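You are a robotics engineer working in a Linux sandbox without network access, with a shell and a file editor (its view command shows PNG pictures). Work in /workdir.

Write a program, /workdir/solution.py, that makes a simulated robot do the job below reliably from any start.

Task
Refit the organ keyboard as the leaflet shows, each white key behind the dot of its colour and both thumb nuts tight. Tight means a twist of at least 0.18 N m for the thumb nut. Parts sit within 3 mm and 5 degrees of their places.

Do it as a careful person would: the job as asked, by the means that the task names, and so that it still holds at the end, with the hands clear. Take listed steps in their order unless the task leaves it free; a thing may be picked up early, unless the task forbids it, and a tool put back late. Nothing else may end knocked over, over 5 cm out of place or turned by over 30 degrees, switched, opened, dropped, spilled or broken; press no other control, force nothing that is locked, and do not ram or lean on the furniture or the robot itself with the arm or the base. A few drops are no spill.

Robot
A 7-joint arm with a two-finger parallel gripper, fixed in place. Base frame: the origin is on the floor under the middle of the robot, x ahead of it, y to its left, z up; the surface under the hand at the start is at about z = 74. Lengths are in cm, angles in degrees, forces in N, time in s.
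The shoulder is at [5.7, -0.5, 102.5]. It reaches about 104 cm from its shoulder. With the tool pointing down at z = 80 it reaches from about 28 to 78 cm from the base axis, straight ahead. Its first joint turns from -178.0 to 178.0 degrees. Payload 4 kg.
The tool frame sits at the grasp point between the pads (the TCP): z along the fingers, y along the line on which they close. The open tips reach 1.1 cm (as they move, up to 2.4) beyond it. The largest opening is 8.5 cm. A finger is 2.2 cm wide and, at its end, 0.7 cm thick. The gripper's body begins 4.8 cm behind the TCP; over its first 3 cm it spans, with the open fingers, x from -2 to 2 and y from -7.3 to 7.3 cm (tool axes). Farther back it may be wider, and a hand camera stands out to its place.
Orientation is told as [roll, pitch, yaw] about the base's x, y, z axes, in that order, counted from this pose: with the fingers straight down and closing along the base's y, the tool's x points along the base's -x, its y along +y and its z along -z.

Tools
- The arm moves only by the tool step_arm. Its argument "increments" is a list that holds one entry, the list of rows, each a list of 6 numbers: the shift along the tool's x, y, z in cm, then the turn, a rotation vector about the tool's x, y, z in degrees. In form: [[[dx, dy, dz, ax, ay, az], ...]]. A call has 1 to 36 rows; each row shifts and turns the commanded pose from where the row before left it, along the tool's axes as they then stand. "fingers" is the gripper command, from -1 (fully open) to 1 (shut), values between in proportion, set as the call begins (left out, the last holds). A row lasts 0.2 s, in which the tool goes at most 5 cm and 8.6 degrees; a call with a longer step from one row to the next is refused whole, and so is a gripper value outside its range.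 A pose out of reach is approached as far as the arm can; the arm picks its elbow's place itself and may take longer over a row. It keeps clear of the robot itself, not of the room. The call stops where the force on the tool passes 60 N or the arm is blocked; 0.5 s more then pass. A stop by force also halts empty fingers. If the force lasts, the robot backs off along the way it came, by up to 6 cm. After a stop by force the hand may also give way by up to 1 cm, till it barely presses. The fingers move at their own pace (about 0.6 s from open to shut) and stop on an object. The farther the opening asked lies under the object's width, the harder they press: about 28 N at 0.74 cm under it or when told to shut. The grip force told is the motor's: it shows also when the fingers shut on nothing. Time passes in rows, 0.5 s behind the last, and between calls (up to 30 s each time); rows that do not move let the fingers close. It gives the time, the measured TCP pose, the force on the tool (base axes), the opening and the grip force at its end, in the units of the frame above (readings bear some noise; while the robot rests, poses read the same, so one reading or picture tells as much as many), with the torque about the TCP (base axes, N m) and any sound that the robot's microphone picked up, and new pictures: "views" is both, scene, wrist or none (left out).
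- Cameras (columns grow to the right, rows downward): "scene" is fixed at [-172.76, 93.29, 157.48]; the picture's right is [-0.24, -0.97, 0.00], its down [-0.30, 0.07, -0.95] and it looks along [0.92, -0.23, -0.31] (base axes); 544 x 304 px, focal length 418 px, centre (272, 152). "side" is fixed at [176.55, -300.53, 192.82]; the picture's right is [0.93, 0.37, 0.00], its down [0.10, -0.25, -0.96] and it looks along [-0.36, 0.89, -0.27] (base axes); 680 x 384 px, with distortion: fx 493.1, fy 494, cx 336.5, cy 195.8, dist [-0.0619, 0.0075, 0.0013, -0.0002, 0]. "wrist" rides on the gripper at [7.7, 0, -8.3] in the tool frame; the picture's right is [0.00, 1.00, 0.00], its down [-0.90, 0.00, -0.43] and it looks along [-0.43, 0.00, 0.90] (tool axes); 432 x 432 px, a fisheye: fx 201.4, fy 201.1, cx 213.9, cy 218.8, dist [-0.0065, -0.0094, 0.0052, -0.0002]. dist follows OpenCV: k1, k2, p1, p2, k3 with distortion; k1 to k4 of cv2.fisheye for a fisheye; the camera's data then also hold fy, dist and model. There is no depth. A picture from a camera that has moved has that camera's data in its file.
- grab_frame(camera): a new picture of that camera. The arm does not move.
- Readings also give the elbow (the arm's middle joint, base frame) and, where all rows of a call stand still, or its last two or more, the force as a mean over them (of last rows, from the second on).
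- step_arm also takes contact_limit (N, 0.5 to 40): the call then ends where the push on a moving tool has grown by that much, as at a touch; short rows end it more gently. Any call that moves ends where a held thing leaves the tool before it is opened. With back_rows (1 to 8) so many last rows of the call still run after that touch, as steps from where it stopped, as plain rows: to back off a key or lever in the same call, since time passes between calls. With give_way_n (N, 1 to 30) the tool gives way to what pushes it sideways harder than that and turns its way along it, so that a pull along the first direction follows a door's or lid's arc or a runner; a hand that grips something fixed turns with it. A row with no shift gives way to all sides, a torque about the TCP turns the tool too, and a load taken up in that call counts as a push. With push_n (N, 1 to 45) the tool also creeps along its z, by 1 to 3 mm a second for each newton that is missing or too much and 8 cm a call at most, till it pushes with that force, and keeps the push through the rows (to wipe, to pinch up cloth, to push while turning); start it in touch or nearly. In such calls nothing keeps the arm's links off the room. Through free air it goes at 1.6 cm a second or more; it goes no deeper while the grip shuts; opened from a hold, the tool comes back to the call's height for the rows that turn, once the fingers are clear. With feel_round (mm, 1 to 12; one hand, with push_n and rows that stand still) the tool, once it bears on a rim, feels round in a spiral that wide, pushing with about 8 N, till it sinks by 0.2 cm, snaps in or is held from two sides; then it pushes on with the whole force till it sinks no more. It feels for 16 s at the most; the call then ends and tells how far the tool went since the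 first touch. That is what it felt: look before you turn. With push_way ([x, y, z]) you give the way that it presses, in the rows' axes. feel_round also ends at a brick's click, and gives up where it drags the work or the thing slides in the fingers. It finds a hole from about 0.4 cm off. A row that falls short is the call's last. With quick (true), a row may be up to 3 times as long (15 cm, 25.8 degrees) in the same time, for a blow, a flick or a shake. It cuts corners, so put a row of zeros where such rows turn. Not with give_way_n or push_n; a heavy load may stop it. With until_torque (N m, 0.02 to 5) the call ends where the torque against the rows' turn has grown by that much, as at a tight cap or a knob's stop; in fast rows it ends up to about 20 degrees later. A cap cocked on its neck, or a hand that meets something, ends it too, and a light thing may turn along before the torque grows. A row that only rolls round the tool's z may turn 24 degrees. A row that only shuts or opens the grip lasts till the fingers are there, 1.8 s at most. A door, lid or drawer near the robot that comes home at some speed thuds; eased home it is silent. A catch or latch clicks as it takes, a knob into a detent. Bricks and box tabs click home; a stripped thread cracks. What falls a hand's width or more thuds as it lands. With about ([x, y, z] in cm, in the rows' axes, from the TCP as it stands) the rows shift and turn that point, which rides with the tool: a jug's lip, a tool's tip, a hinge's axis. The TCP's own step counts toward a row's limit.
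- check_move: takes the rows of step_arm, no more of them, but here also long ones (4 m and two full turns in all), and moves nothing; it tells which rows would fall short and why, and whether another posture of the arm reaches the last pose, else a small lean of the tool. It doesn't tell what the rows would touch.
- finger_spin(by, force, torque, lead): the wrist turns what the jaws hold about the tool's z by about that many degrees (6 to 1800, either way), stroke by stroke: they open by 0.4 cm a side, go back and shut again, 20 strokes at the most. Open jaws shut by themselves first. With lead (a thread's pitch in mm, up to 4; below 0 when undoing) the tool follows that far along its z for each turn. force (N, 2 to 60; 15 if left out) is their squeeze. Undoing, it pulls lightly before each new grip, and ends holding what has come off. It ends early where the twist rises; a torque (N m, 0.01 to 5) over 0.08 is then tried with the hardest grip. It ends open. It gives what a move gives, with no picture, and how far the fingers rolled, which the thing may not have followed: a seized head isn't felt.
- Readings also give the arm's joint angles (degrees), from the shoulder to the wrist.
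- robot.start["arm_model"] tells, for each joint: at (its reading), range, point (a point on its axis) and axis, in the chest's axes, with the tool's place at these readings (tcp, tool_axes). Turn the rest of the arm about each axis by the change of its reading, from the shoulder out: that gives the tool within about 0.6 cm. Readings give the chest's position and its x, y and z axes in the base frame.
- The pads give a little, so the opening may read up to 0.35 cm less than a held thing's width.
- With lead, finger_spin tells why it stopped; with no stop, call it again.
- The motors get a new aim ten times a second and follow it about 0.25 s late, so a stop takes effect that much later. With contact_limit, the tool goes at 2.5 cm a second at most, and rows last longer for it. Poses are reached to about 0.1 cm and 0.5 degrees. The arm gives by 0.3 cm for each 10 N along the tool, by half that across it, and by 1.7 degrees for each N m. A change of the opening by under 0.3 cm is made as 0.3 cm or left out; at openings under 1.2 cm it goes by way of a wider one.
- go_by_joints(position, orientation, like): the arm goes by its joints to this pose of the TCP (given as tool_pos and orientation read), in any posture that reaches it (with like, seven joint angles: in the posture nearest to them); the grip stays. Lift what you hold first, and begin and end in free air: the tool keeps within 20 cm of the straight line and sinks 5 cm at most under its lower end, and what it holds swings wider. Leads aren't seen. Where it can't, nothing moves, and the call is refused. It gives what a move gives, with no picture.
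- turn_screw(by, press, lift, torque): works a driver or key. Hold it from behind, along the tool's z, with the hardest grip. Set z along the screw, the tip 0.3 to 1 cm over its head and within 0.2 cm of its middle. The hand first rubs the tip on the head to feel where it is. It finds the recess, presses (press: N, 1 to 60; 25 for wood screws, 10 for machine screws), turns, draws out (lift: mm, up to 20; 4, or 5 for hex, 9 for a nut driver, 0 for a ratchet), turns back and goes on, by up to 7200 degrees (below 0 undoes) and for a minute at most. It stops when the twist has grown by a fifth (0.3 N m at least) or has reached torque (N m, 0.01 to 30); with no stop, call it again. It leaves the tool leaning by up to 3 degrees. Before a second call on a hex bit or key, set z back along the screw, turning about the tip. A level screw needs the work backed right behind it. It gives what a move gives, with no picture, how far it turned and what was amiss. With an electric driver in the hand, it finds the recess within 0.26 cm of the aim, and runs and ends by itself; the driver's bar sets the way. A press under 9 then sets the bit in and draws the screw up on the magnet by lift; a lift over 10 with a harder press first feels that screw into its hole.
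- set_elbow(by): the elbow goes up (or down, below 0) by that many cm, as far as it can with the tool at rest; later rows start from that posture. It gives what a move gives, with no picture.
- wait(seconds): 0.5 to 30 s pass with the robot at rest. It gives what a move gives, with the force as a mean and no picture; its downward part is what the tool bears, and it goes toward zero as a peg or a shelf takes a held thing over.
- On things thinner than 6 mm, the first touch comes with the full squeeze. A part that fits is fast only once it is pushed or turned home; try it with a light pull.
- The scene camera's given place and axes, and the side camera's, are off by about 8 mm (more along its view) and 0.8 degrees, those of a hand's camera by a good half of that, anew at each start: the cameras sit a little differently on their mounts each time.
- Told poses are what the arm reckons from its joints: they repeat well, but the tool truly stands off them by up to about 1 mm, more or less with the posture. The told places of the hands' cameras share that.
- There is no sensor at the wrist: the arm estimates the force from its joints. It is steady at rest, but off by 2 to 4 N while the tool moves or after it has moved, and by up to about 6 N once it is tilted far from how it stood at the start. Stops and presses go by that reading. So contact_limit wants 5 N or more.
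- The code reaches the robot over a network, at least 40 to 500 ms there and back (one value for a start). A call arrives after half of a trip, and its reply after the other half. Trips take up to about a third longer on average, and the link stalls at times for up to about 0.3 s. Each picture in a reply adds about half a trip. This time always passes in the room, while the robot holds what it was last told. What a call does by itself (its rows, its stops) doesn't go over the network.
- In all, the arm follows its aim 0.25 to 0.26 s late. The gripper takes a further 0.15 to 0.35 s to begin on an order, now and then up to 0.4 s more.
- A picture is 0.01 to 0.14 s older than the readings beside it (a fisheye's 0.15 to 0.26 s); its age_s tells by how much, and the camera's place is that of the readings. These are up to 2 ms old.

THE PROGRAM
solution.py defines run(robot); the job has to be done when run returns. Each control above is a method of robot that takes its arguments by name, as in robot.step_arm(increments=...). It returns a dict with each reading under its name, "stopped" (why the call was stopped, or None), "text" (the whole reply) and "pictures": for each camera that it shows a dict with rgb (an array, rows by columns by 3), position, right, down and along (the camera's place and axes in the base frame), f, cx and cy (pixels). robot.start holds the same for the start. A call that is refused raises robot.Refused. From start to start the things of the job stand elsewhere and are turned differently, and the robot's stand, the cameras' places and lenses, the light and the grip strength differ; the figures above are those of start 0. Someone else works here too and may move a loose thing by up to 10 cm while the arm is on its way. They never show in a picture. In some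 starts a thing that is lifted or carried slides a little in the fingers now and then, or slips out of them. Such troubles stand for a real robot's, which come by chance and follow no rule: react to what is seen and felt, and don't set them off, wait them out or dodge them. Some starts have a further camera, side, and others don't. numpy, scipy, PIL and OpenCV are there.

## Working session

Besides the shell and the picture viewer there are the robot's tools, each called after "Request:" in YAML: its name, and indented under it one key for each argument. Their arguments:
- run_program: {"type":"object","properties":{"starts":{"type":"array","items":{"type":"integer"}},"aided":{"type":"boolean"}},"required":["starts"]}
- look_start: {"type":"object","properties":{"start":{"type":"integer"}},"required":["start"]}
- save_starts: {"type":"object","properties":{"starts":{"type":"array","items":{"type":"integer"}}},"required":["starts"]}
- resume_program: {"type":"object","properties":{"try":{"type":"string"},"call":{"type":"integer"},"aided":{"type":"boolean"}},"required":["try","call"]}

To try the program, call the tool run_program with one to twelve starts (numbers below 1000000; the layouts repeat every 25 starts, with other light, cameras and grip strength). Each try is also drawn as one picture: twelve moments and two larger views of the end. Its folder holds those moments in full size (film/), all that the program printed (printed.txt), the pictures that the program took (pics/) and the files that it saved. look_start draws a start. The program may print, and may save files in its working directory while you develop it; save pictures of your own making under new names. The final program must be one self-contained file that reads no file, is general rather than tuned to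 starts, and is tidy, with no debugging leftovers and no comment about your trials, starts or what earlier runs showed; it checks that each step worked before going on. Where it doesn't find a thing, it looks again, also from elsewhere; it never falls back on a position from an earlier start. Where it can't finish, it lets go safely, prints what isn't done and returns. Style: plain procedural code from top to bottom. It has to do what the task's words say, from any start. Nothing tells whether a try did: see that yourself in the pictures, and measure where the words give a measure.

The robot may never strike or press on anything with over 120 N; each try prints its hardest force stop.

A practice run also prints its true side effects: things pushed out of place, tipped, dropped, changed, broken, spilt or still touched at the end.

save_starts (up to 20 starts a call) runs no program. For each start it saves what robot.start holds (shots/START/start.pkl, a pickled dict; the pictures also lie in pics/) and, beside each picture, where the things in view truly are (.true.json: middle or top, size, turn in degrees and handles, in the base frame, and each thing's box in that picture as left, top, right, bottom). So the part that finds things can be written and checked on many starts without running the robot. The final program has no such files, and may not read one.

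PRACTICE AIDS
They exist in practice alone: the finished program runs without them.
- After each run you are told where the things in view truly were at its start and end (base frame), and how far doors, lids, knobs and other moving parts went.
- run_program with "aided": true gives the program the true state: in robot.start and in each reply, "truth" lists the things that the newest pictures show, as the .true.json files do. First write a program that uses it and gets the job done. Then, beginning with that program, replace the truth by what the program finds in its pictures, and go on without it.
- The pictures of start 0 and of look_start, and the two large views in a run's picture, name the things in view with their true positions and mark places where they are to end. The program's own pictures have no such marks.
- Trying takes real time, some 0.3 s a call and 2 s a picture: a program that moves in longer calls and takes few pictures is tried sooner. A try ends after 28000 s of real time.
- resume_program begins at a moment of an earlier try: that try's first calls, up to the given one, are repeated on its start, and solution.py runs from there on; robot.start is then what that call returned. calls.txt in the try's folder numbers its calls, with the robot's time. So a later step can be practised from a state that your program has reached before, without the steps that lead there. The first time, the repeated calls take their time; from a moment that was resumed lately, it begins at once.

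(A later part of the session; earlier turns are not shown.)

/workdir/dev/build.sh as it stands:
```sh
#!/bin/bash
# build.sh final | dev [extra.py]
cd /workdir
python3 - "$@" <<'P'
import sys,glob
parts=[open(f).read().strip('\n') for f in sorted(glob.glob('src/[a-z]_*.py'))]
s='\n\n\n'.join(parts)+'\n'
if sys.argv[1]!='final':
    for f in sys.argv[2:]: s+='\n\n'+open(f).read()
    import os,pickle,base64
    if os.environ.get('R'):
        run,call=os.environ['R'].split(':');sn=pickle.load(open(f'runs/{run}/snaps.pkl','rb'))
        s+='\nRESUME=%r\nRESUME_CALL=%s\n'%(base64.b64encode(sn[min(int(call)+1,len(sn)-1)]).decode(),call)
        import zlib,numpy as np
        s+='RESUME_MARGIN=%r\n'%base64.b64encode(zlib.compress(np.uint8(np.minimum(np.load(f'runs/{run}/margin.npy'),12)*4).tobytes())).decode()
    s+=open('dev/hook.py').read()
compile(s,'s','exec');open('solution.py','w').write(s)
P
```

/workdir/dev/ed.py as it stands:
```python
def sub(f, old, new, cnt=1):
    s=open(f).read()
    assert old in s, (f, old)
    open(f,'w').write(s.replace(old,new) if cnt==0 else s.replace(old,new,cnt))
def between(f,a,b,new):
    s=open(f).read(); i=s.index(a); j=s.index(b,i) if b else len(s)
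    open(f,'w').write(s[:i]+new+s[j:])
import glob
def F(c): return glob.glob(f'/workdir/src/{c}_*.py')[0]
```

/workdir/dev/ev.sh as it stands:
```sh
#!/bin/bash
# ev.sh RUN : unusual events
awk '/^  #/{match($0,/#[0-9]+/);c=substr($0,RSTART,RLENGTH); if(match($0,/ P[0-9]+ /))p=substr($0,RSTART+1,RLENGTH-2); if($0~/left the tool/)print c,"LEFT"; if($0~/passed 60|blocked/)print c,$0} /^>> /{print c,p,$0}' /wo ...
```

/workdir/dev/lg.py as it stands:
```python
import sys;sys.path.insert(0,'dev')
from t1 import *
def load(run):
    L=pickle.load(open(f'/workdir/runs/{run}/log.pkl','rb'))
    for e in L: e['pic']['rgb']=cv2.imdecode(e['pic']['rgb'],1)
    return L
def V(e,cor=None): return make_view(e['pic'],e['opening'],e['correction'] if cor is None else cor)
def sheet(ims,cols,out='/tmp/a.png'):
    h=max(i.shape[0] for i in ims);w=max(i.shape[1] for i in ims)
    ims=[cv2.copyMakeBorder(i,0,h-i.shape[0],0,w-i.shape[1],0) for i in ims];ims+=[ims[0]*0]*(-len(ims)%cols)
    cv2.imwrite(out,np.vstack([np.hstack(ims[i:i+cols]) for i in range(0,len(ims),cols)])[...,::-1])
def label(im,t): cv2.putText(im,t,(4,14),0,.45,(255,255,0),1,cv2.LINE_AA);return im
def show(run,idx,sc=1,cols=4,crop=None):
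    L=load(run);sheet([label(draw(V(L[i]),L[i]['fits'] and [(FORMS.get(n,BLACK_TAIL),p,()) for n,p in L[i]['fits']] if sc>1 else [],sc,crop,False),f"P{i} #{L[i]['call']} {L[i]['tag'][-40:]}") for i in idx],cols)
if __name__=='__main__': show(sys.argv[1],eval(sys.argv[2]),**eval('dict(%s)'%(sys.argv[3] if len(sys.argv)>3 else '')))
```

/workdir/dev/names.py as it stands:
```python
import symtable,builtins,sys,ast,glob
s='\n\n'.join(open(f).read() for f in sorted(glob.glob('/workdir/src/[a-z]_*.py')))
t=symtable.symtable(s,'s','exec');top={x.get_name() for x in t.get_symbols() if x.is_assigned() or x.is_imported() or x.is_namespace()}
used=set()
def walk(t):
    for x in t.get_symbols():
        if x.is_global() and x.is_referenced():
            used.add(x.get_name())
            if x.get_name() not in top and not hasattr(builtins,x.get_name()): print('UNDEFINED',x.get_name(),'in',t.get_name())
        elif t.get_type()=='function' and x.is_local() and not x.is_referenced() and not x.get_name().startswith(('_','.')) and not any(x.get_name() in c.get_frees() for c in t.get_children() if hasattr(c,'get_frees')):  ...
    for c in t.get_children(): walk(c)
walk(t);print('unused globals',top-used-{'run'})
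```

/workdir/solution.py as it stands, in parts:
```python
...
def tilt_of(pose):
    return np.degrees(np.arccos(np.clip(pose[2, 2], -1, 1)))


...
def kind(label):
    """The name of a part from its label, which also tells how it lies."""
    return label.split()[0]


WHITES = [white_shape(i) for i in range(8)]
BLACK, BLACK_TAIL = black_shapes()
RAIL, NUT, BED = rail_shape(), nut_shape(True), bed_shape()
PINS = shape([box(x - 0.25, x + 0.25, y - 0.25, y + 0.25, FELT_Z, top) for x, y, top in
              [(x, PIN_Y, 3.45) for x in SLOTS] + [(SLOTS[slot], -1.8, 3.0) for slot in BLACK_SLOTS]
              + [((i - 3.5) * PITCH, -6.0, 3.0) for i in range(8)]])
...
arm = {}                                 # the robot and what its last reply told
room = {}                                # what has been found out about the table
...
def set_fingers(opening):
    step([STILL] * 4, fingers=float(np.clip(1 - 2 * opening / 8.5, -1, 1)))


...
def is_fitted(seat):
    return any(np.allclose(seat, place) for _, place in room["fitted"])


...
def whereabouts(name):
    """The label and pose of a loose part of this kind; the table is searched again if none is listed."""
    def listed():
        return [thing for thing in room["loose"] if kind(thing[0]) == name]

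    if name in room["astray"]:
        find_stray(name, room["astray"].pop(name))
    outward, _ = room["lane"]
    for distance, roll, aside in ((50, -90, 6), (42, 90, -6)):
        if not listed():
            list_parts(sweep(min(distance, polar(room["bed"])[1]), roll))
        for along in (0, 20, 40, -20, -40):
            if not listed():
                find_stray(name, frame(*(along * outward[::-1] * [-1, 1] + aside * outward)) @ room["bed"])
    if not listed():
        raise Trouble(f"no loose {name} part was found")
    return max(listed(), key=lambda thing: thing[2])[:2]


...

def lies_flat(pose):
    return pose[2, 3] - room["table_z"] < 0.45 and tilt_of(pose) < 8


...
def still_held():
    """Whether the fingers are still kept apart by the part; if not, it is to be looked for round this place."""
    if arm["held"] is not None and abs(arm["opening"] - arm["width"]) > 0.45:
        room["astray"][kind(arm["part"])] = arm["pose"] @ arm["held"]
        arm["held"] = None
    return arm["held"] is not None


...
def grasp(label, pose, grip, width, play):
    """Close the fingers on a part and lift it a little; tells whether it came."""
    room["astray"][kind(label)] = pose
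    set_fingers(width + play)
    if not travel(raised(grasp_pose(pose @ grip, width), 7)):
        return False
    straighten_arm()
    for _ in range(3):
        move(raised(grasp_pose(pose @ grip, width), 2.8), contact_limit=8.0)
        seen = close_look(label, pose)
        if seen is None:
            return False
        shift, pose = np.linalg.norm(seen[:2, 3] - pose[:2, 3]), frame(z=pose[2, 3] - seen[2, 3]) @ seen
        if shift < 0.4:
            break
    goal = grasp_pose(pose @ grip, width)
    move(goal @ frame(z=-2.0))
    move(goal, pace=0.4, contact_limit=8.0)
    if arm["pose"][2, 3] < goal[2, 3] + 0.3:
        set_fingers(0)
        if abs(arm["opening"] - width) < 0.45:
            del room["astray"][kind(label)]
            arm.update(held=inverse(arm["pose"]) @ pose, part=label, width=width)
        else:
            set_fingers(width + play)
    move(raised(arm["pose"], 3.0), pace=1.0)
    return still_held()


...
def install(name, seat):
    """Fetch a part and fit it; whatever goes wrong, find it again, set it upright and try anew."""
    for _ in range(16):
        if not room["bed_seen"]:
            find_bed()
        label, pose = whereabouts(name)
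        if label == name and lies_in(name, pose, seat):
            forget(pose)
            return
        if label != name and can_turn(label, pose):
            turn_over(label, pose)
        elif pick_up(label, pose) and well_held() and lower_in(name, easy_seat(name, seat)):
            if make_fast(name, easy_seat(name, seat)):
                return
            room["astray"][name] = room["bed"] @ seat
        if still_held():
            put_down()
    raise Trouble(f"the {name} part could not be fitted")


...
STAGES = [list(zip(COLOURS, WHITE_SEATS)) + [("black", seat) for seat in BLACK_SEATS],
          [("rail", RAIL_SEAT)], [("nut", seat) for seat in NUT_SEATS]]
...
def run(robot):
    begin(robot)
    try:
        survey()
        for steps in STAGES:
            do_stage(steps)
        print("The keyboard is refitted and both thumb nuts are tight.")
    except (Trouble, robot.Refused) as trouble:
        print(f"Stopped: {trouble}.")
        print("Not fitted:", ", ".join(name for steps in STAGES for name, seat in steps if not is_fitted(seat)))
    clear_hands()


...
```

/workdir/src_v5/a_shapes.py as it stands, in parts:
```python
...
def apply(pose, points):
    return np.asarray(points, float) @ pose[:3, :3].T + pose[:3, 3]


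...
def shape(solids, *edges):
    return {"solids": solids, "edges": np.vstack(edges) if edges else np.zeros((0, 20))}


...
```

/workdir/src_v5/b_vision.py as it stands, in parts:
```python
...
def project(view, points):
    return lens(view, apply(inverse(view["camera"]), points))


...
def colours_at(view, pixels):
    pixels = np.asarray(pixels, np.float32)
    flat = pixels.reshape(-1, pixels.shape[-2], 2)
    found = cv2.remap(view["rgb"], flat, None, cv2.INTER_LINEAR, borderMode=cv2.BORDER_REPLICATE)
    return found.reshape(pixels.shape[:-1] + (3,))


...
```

```bash
cd /workdir; for r in runs/033_*; do n=$(basename $r); echo "== $n LEFT=$(grep -c 'left the tool' $r/trace.txt) notthere=$(grep -c 'NOT THERE' $r/trace.txt) lowerfail=$(grep -c 'LOWER .* False' $r/trace.txt) tightfail=$(grep -c 'TIGHT False' $r/trace.txt) spins=$(grep -cE 'tighten p=' $r/trace.txt) sounds=$(grep -oiE 'thud|crack' $r/trace.txt | sort | uniq -c | tr '\n' ' ')"; done; for s in 218 219 212 214; do echo == $s; dev/ev.sh 033_start$s | grep -v -E "PUT$|-> " | head -40; done
```

```text
== 033_start202 LEFT=0 notthere=1 lowerfail=0 tightfail=0 spins=6 sounds=
== 033_start206 LEFT=0 notthere=0 lowerfail=0 tightfail=0 spins=6 sounds=
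== 033_start207 LEFT=0 notthere=0 lowerfail=0 tightfail=0 spins=6 sounds=
== 033_start209 LEFT=2 notthere=0 lowerfail=1 tightfail=0 spins=6 sounds=
== 033_start210 LEFT=1 notthere=0 lowerfail=1 tightfail=0 spins=6 sounds=
== 033_start211 LEFT=4 notthere=0 lowerfail=3 tightfail=0 spins=6 sounds=
== 033_start212 LEFT=2 notthere=0 lowerfail=2 tightfail=0 spins=6 sounds=
== 033_start213 LEFT=0 notthere=0 lowerfail=0 tightfail=0 spins=6 sounds=
== 033_start214 LEFT=3 notthere=1 lowerfail=3 tightfail=0 spins=6 sounds=
== 033_start215 LEFT=0 notthere=1 lowerfail=0 tightfail=0 spins=6 sounds=
== 033_start218 LEFT=3 notthere=1 lowerfail=3 tightfail=0 spins=6 sounds=
== 033_start219 LEFT=5 notthere=1 lowerfail=3 tightfail=0 spins=6 sounds=
== 218
#257 LEFT
#257 P66 LOWER pink False
#265 P69 STRAY pink ('pink facing left', ([53.95, 23.72, 73.92]), (-52.1), 'tilt 0 share 0.89')
#284 P70 TURNED pink facing left
#292 P73 STRAY pink ('pink', ([58.67, 12.73, 73.88]), (177.7), 'tilt 1 share 0.88')
#307 LEFT
#307 P75 LOWER pink False
#321 P78 STRAY pink ('pink overturned', ([53.58, 34.4 , 76.62]), (130.1), 'tilt 12 share 0.78')
#321 P78 GRIP pink overturned [0. 0. 0.] 1.5
#349 P84 STRAY pink ('pink', ([59.48, 16.29, 73.84]), (-75.2), 'tilt 1 share 0.80')
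#598 P142 LOWER black False
#685 LEFT
#693 P163 STRAY nut ('nut', ([56.76, 14.81, 73.76]), (0.0), 'tilt 5 share 0.79')
#698 P164 NOT THERE nut share 0.18
#698 P164 PICK nut False
#720 P165 TURNED nut overturned
#729 P168 STRAY nut ('nut facing left', ([57.57, 12.03, 73.75]), (174.8), 'tilt 8 share 0.84')
#729 P168 GRIP nut facing left [0. 0. 0.] 1.5
#755 P174 STRAY nut ('nut facing left', ([56.66, 11.37, 73.8 ]), (178.6), 'tilt 11 share 0.86')
#755 P174 GRIP nut facing left [0. 0. 0.] 1.5
#781 P180 STRAY nut ('nut facing left', ([56.58, 12.16, 73.78]), (177.6), 'tilt 5 share 0.87')
#799 P181 TURNED nut facing left
#808 P184 STRAY nut ('nut', ([57.37, 12.25, 73.86]), (1.2), 'tilt 4 share 0.80')
== 219
#45 P14 NOT THERE red share 0.05
#45 P14 PICK red False
#53 P17 STRAY red ('red', ([48.71, 15.21, 73.95]), (-45.8), 'tilt 0 share 0.86')
#118 LEFT
#118 P31 PICK yellow False
#126 P34 STRAY yellow ('yellow', ([46.54, 28.03, 73.92]), (-50.3), 'tilt 0 share 0.88')
#244 LEFT
#244 P60 LOWER purple False
#252 P63 STRAY purple ('purple', ([11.26, 55.85, 73.92]), (154.7), 'tilt 0 share 0.88')
#296 LEFT
#296 P73 LOWER pink False
#304 P76 STRAY pink ('pink', ([46.58, 30.89, 76.52]), (51.6), 'tilt 17 share 0.89')
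#314 LEFT
#314 P77 PICK pink False
#323 P80 STRAY pink ('pink overturned', ([46.18, 30.93, 75.41]), (50.8), 'tilt 18 share 0.82')
#323 P80 GRIP pink overturned [0. 0. 0.] 1.5
#350 P86 STRAY pink ('pink', ([51.08, 17.6 , 73.96]), (31.6), 'tilt 1 share 0.84')
#419 LEFT
#419 P100 LOWER black False
#427 P103 STRAY black ('black facing left', ([55.6 , 30.42, 73.98]), (38.2), 'tilt 1 share 0.93')
#446 P104 TURNED black facing left
#455 P107 STRAY black ('black', ([57.38, 24.46, 73.99]), (-153.6), 'tilt 1 share 0.81')
== 212
#66 P20 GRIP orange [ 0. -2. 0.] 1.5
#365 P86 LOWER black False
#369 LEFT
#378 P89 STRAY black ('black facing left', ([31.08, 53.22, 73.91]), (79.1), 'tilt 1 share 0.96')
#393 LEFT
#394 P90 TURNED black facing left
#403 P93 STRAY black ('black', ([28.68, 53.04, 73.99]), (170.1), 'tilt 0 share 0.96')
#460 P110 LOWER black False
== 214
#80 P23 NOT THERE orange share 0.12
#80 P23 PICK orange False
#88 P26 STRAY orange ('orange', ([29.42, 51.72, 73.83]), (-34.8), 'tilt 0 share 0.93')
#88 P26 GRIP orange [0. 1. 0.] 0.7
#388 P96 LOWER black False
#393 P97 held black [-0.03 -0.33 -0.01 -7.92 0.01 -0.22] False share 0.38
#405 P100 STRAY black ('black', ([20.28, 54.19, 73.92]), (-29.7), 'tilt 1 share 0.89')
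#480 LEFT
#480 P114 PICK black False
#492 P117 STRAY black ('black', ([36.63, 70.67, 73.88]), (32.1), 'tilt 0 share 0.80')
#608 LEFT
#608 P140 LOWER nut False
#616 P143 STRAY nut ('nut', ([55.91, 21.09, 73.88]), (72.5), 'tilt 4 share 0.79')
#666 LEFT
#666 P151 LOWER nut False
#674 P154 STRAY nut ('nut', ([61.15, 21.84, 73.9 ]), (-1.0), 'tilt 5 share 0.79')
```

```bash
cd /workdir && cat > dev/t13.py <<'P'
import sys;sys.path.insert(0,'dev')
from lg import *
# height of both nuts and a last look, per run
ims=[]
for run in sys.argv[1:]:
    L=load(run); e=[e for e in L if 'inspect' in e['tag']][-1]; r,a=pickle.loads(e['snap']); v=V(e)
    g=np.stack(np.meshgrid(np.linspace(-15,15,330),np.linspace(12,-12,264)),-1)
    P=apply(r['bed'],np.concatenate([g,np.full(g.shape[:2]+(1,),4.0)],-1))
    ims.append(label(np.ascontiguousarray(colours_at(v,project(v,P)).astype(np.uint8)),run))
sheet(ims,4)
P
python3 dev/t13.py $(ls runs | grep 033_)
```

```text
(no output)
```

View /tmp/a.png

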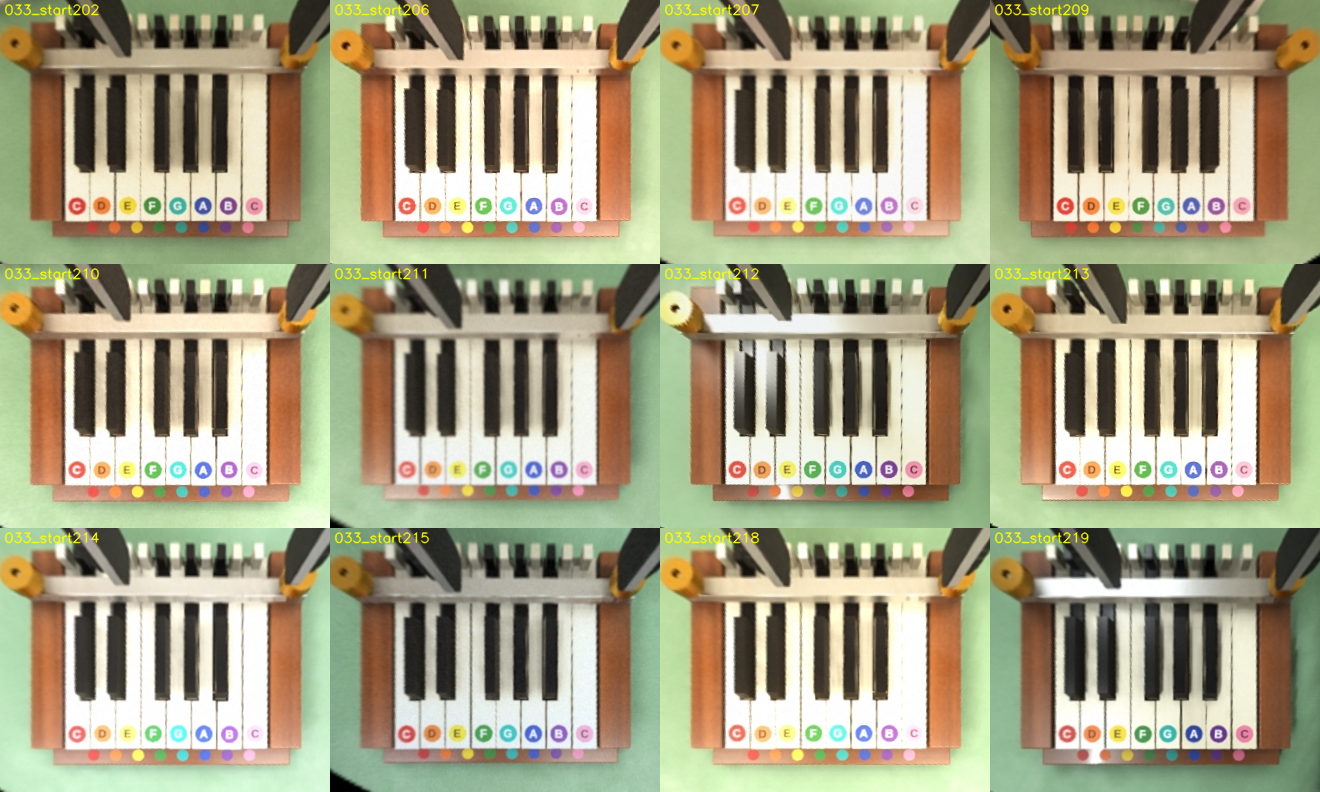

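```bash
cd /workdir && python3 - <<'P'
import sys;sys.path.insert(0,'dev')
from ed import *
g=F('g')
sub(g,'''def lies_flat(pose):
    return pose[2, 3] - room["table_z"] < 0.45 and tilt_of(pose) < 8
''','''def lies_flat(label, pose):
    """Whether a part rests on the bare table; a nut on its side leans on its collar."""
    return pose[2, 3] - room["table_z"] < 0.45 and tilt_of(pose) < (15 if label == "nut facing left" else 8)
''')
sub(g,'lies_flat(pose)','lies_flat(label, pose)',0)
sub(g,'''        room["astray"][kind(arm["part"])] = arm["pose"] @ arm["held"]
        arm["held"] = None
    return''','''        print(f"The {called(arm['part'])} slipped from the fingers.")
        room["astray"][kind(arm["part"])] = arm["pose"] @ arm["held"]
        arm["held"] = None
    return''')
sub(g,'''        else:
            set_fingers(width + play)
''','''        else:
            print(f"The fingers missed the {called(label)}.")
            set_fingers(width + play)
''')
sub(F('a'),'''    return label.split()[0]

''','''    return label.split()[0]


def called(label):
    """A part's name in words."""
    return kind(label) if kind(label) in ("rail", "nut") else kind(label) + " key"

''')
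sub(F('f'),'f"no loose {name} part was found"','f"no loose {called(name)} was found"')
sub(F('h'),'f"the {name} part could not be fitted"','f"the {called(name)} could not be fitted"')
sub(F('i'),'''        print("Not fitted:", ", ".join(name for steps in STAGES for name, seat in steps if not is_fitted(seat)))''','''        print("Not fitted:", ", ".join(called(name) for steps in STAGES for name, seat in steps if not is_fitted(seat)))''')
P
dev/build.sh final; grep -n "lies_flat\|print(\|called(" solution.py | cut -c1-150; grep -nE "dbg|pickle|open\(|truth|RESUME|INJECT|TODO" solution.py; python3 dev/names.py | grep -v "unused local"; awk 'length>130' solution.py | wc -l; python3 -c "import solution; print('imports ok')"; grep -n "#" solution.py | cut -c1-140; rm -rf src_v6; cp -r src src_v6; md5sum solution.py
```

```text
267:def called(label):
1074:        raise Trouble(f"no loose {called(name)} was found")
1115:def lies_flat(label, pose):
1179:        print(f"The {called(arm['part'])} slipped from the fingers.")
1246:    view, others = look(), [] if lies_flat(label, pose) else [(keyboard(), room["bed"])]
1282:            print(f"The fingers missed the {called(label)}.")
1291:    pose, grip, play = choose_grip(label, levelled(pose) if label == kind(label) and lies_flat(label, pose) else pose)
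1356:    return lies_flat(label, pose) and polar(pose)[1] < REACH + 2 and gap > 1.3
1543:    raise Trouble(f"the {called(name)} could not be fitted")
1590:        print("The keyboard is refitted and both thumb nuts are tight.")
1592:        print(f"Stopped: {trouble}.")
1593:        print("Not fitted:", ", ".join(called(name) for steps in STAGES for name, seat in steps if not is_fitted(seat)))
unused globals {'white_shape', 'middle_grip', 'ROLLS'}
0
imports ok
13:# ---------------------------------------------------------------- dimensions
15:TABLE_Z = 74.0                           # nominal; measured again by touch
16:TIP = 2.4                                # fingertips beyond the TCP, jaws nearly shut
17:ARM_AXIS = np.array([6.0, 0.0])          # the first joint's axis
20:PITCH = 2.35                             # from one white key to the next
22:         + [-2.35 + 9.4 / 7 * (i + 0.5) for i in range(7)] + [3.5 * PITCH])   # x of the rear pins
29:PIN_Y = 6.12                             # the row of rear pins and studs
36:# ---------------------------------------------------------------- poses
89:# ---------------------------------------------------------------- shapes
90:# A shape is a list of convex solids, which hide what lies behind them, and a
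91:# table of edge points: place, direction, outward normal, the normals of the two
92:# faces that meet there, the colour step from outside to inside, a weight, and
93:# whether the edge shows only against the background.
293:# ---------------------------------------------------------------- the hand camera
294:# A view holds a picture, the camera's pose and what the gripper hides in it.
296:MOUNT = twist([7.705, 0, -8.288, 0, -25.58, 0]) @ frame(yaw=90)     # the camera's told place on the tool
425:# ---------------------------------------------------------------- finding things on the table
427:CELL = 0.25                                       # of the table maps
428:ON_TABLE = (1.0, 1.0, 0.1, 0.3, 0.3, 6.0)         # how well a thing's pose is known before it is fitted
602:# ---------------------------------------------------------------- moving the arm
605:REACH, HAND_LENGTH = 68.5, 31.0          # from the arm's axis with the tool down; from the wrist to the TCP
606:CLEARANCE = 10.5                         # the empty hand's TCP over the table on the way
607:OVER_TABLE, OVER_BED, OVER_STUDS = 3.5, 6.0, 7.2    # the same for the underside of a carried part
608:arm = {}                                 # the robot and what its last reply told
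609:room = {}                                # what has been found out about the table
790:# ---------------------------------------------------------------- getting to know the table
792:OVER_HEAD = frame(yaw=90) @ TOOL_DOWN             # jaws across a part, the camera over its front
794:ON_PLACE = (0.5, 0.5, 0.04, 0.1, 0.1, 1.5)        # how well the bed's pose is known before it is fitted
959:# ---------------------------------------------------------------- finding a part that has slipped or been moved
961:ANYHOW = (1.0, 1.0, 1.0, 8.0, 12.0, 6.0)          # how well such a part's pose is known before it is fitted
963:             black=("black", 1.1, 13.2, 1.0), nut=("brass", 1.8, 1.8, 0.9))     # colour, width, length, margin
1078:# ---------------------------------------------------------------- picking up and putting down
1080:IN_HAND = (0.1, 1.0, 0.3, 4.0, 0.4, 0.6)          # how well a held part's pose is known before it is fitted
1094:# Where the fingertips hold a part, and its width there. Keys that go in beside a cheek or
1095:# another key's shank leave no room for a finger; they are held by their upper part.
1392:# ---------------------------------------------------------------- fitting the parts
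1394:# Heights over the seat: where a part is first looked at, where it is lined up, down to where it is
1395:# then lowered, and under which both its ends must be to show that it has caught its pins or studs.
1399:THREAD = 1.0                                      # pitch in mm
1400:TIGHT, LEAST_TIGHT = 0.26, 0.2                    # N m
1439:    viewing = seat @ frame(0, -2.0 if name == "black" else 0, high)      # a black key's front shows against the white ones
1546:# ---------------------------------------------------------------- the job
3d82e16f1b6fca2ea3ec4932fd70708c  solution.py
```

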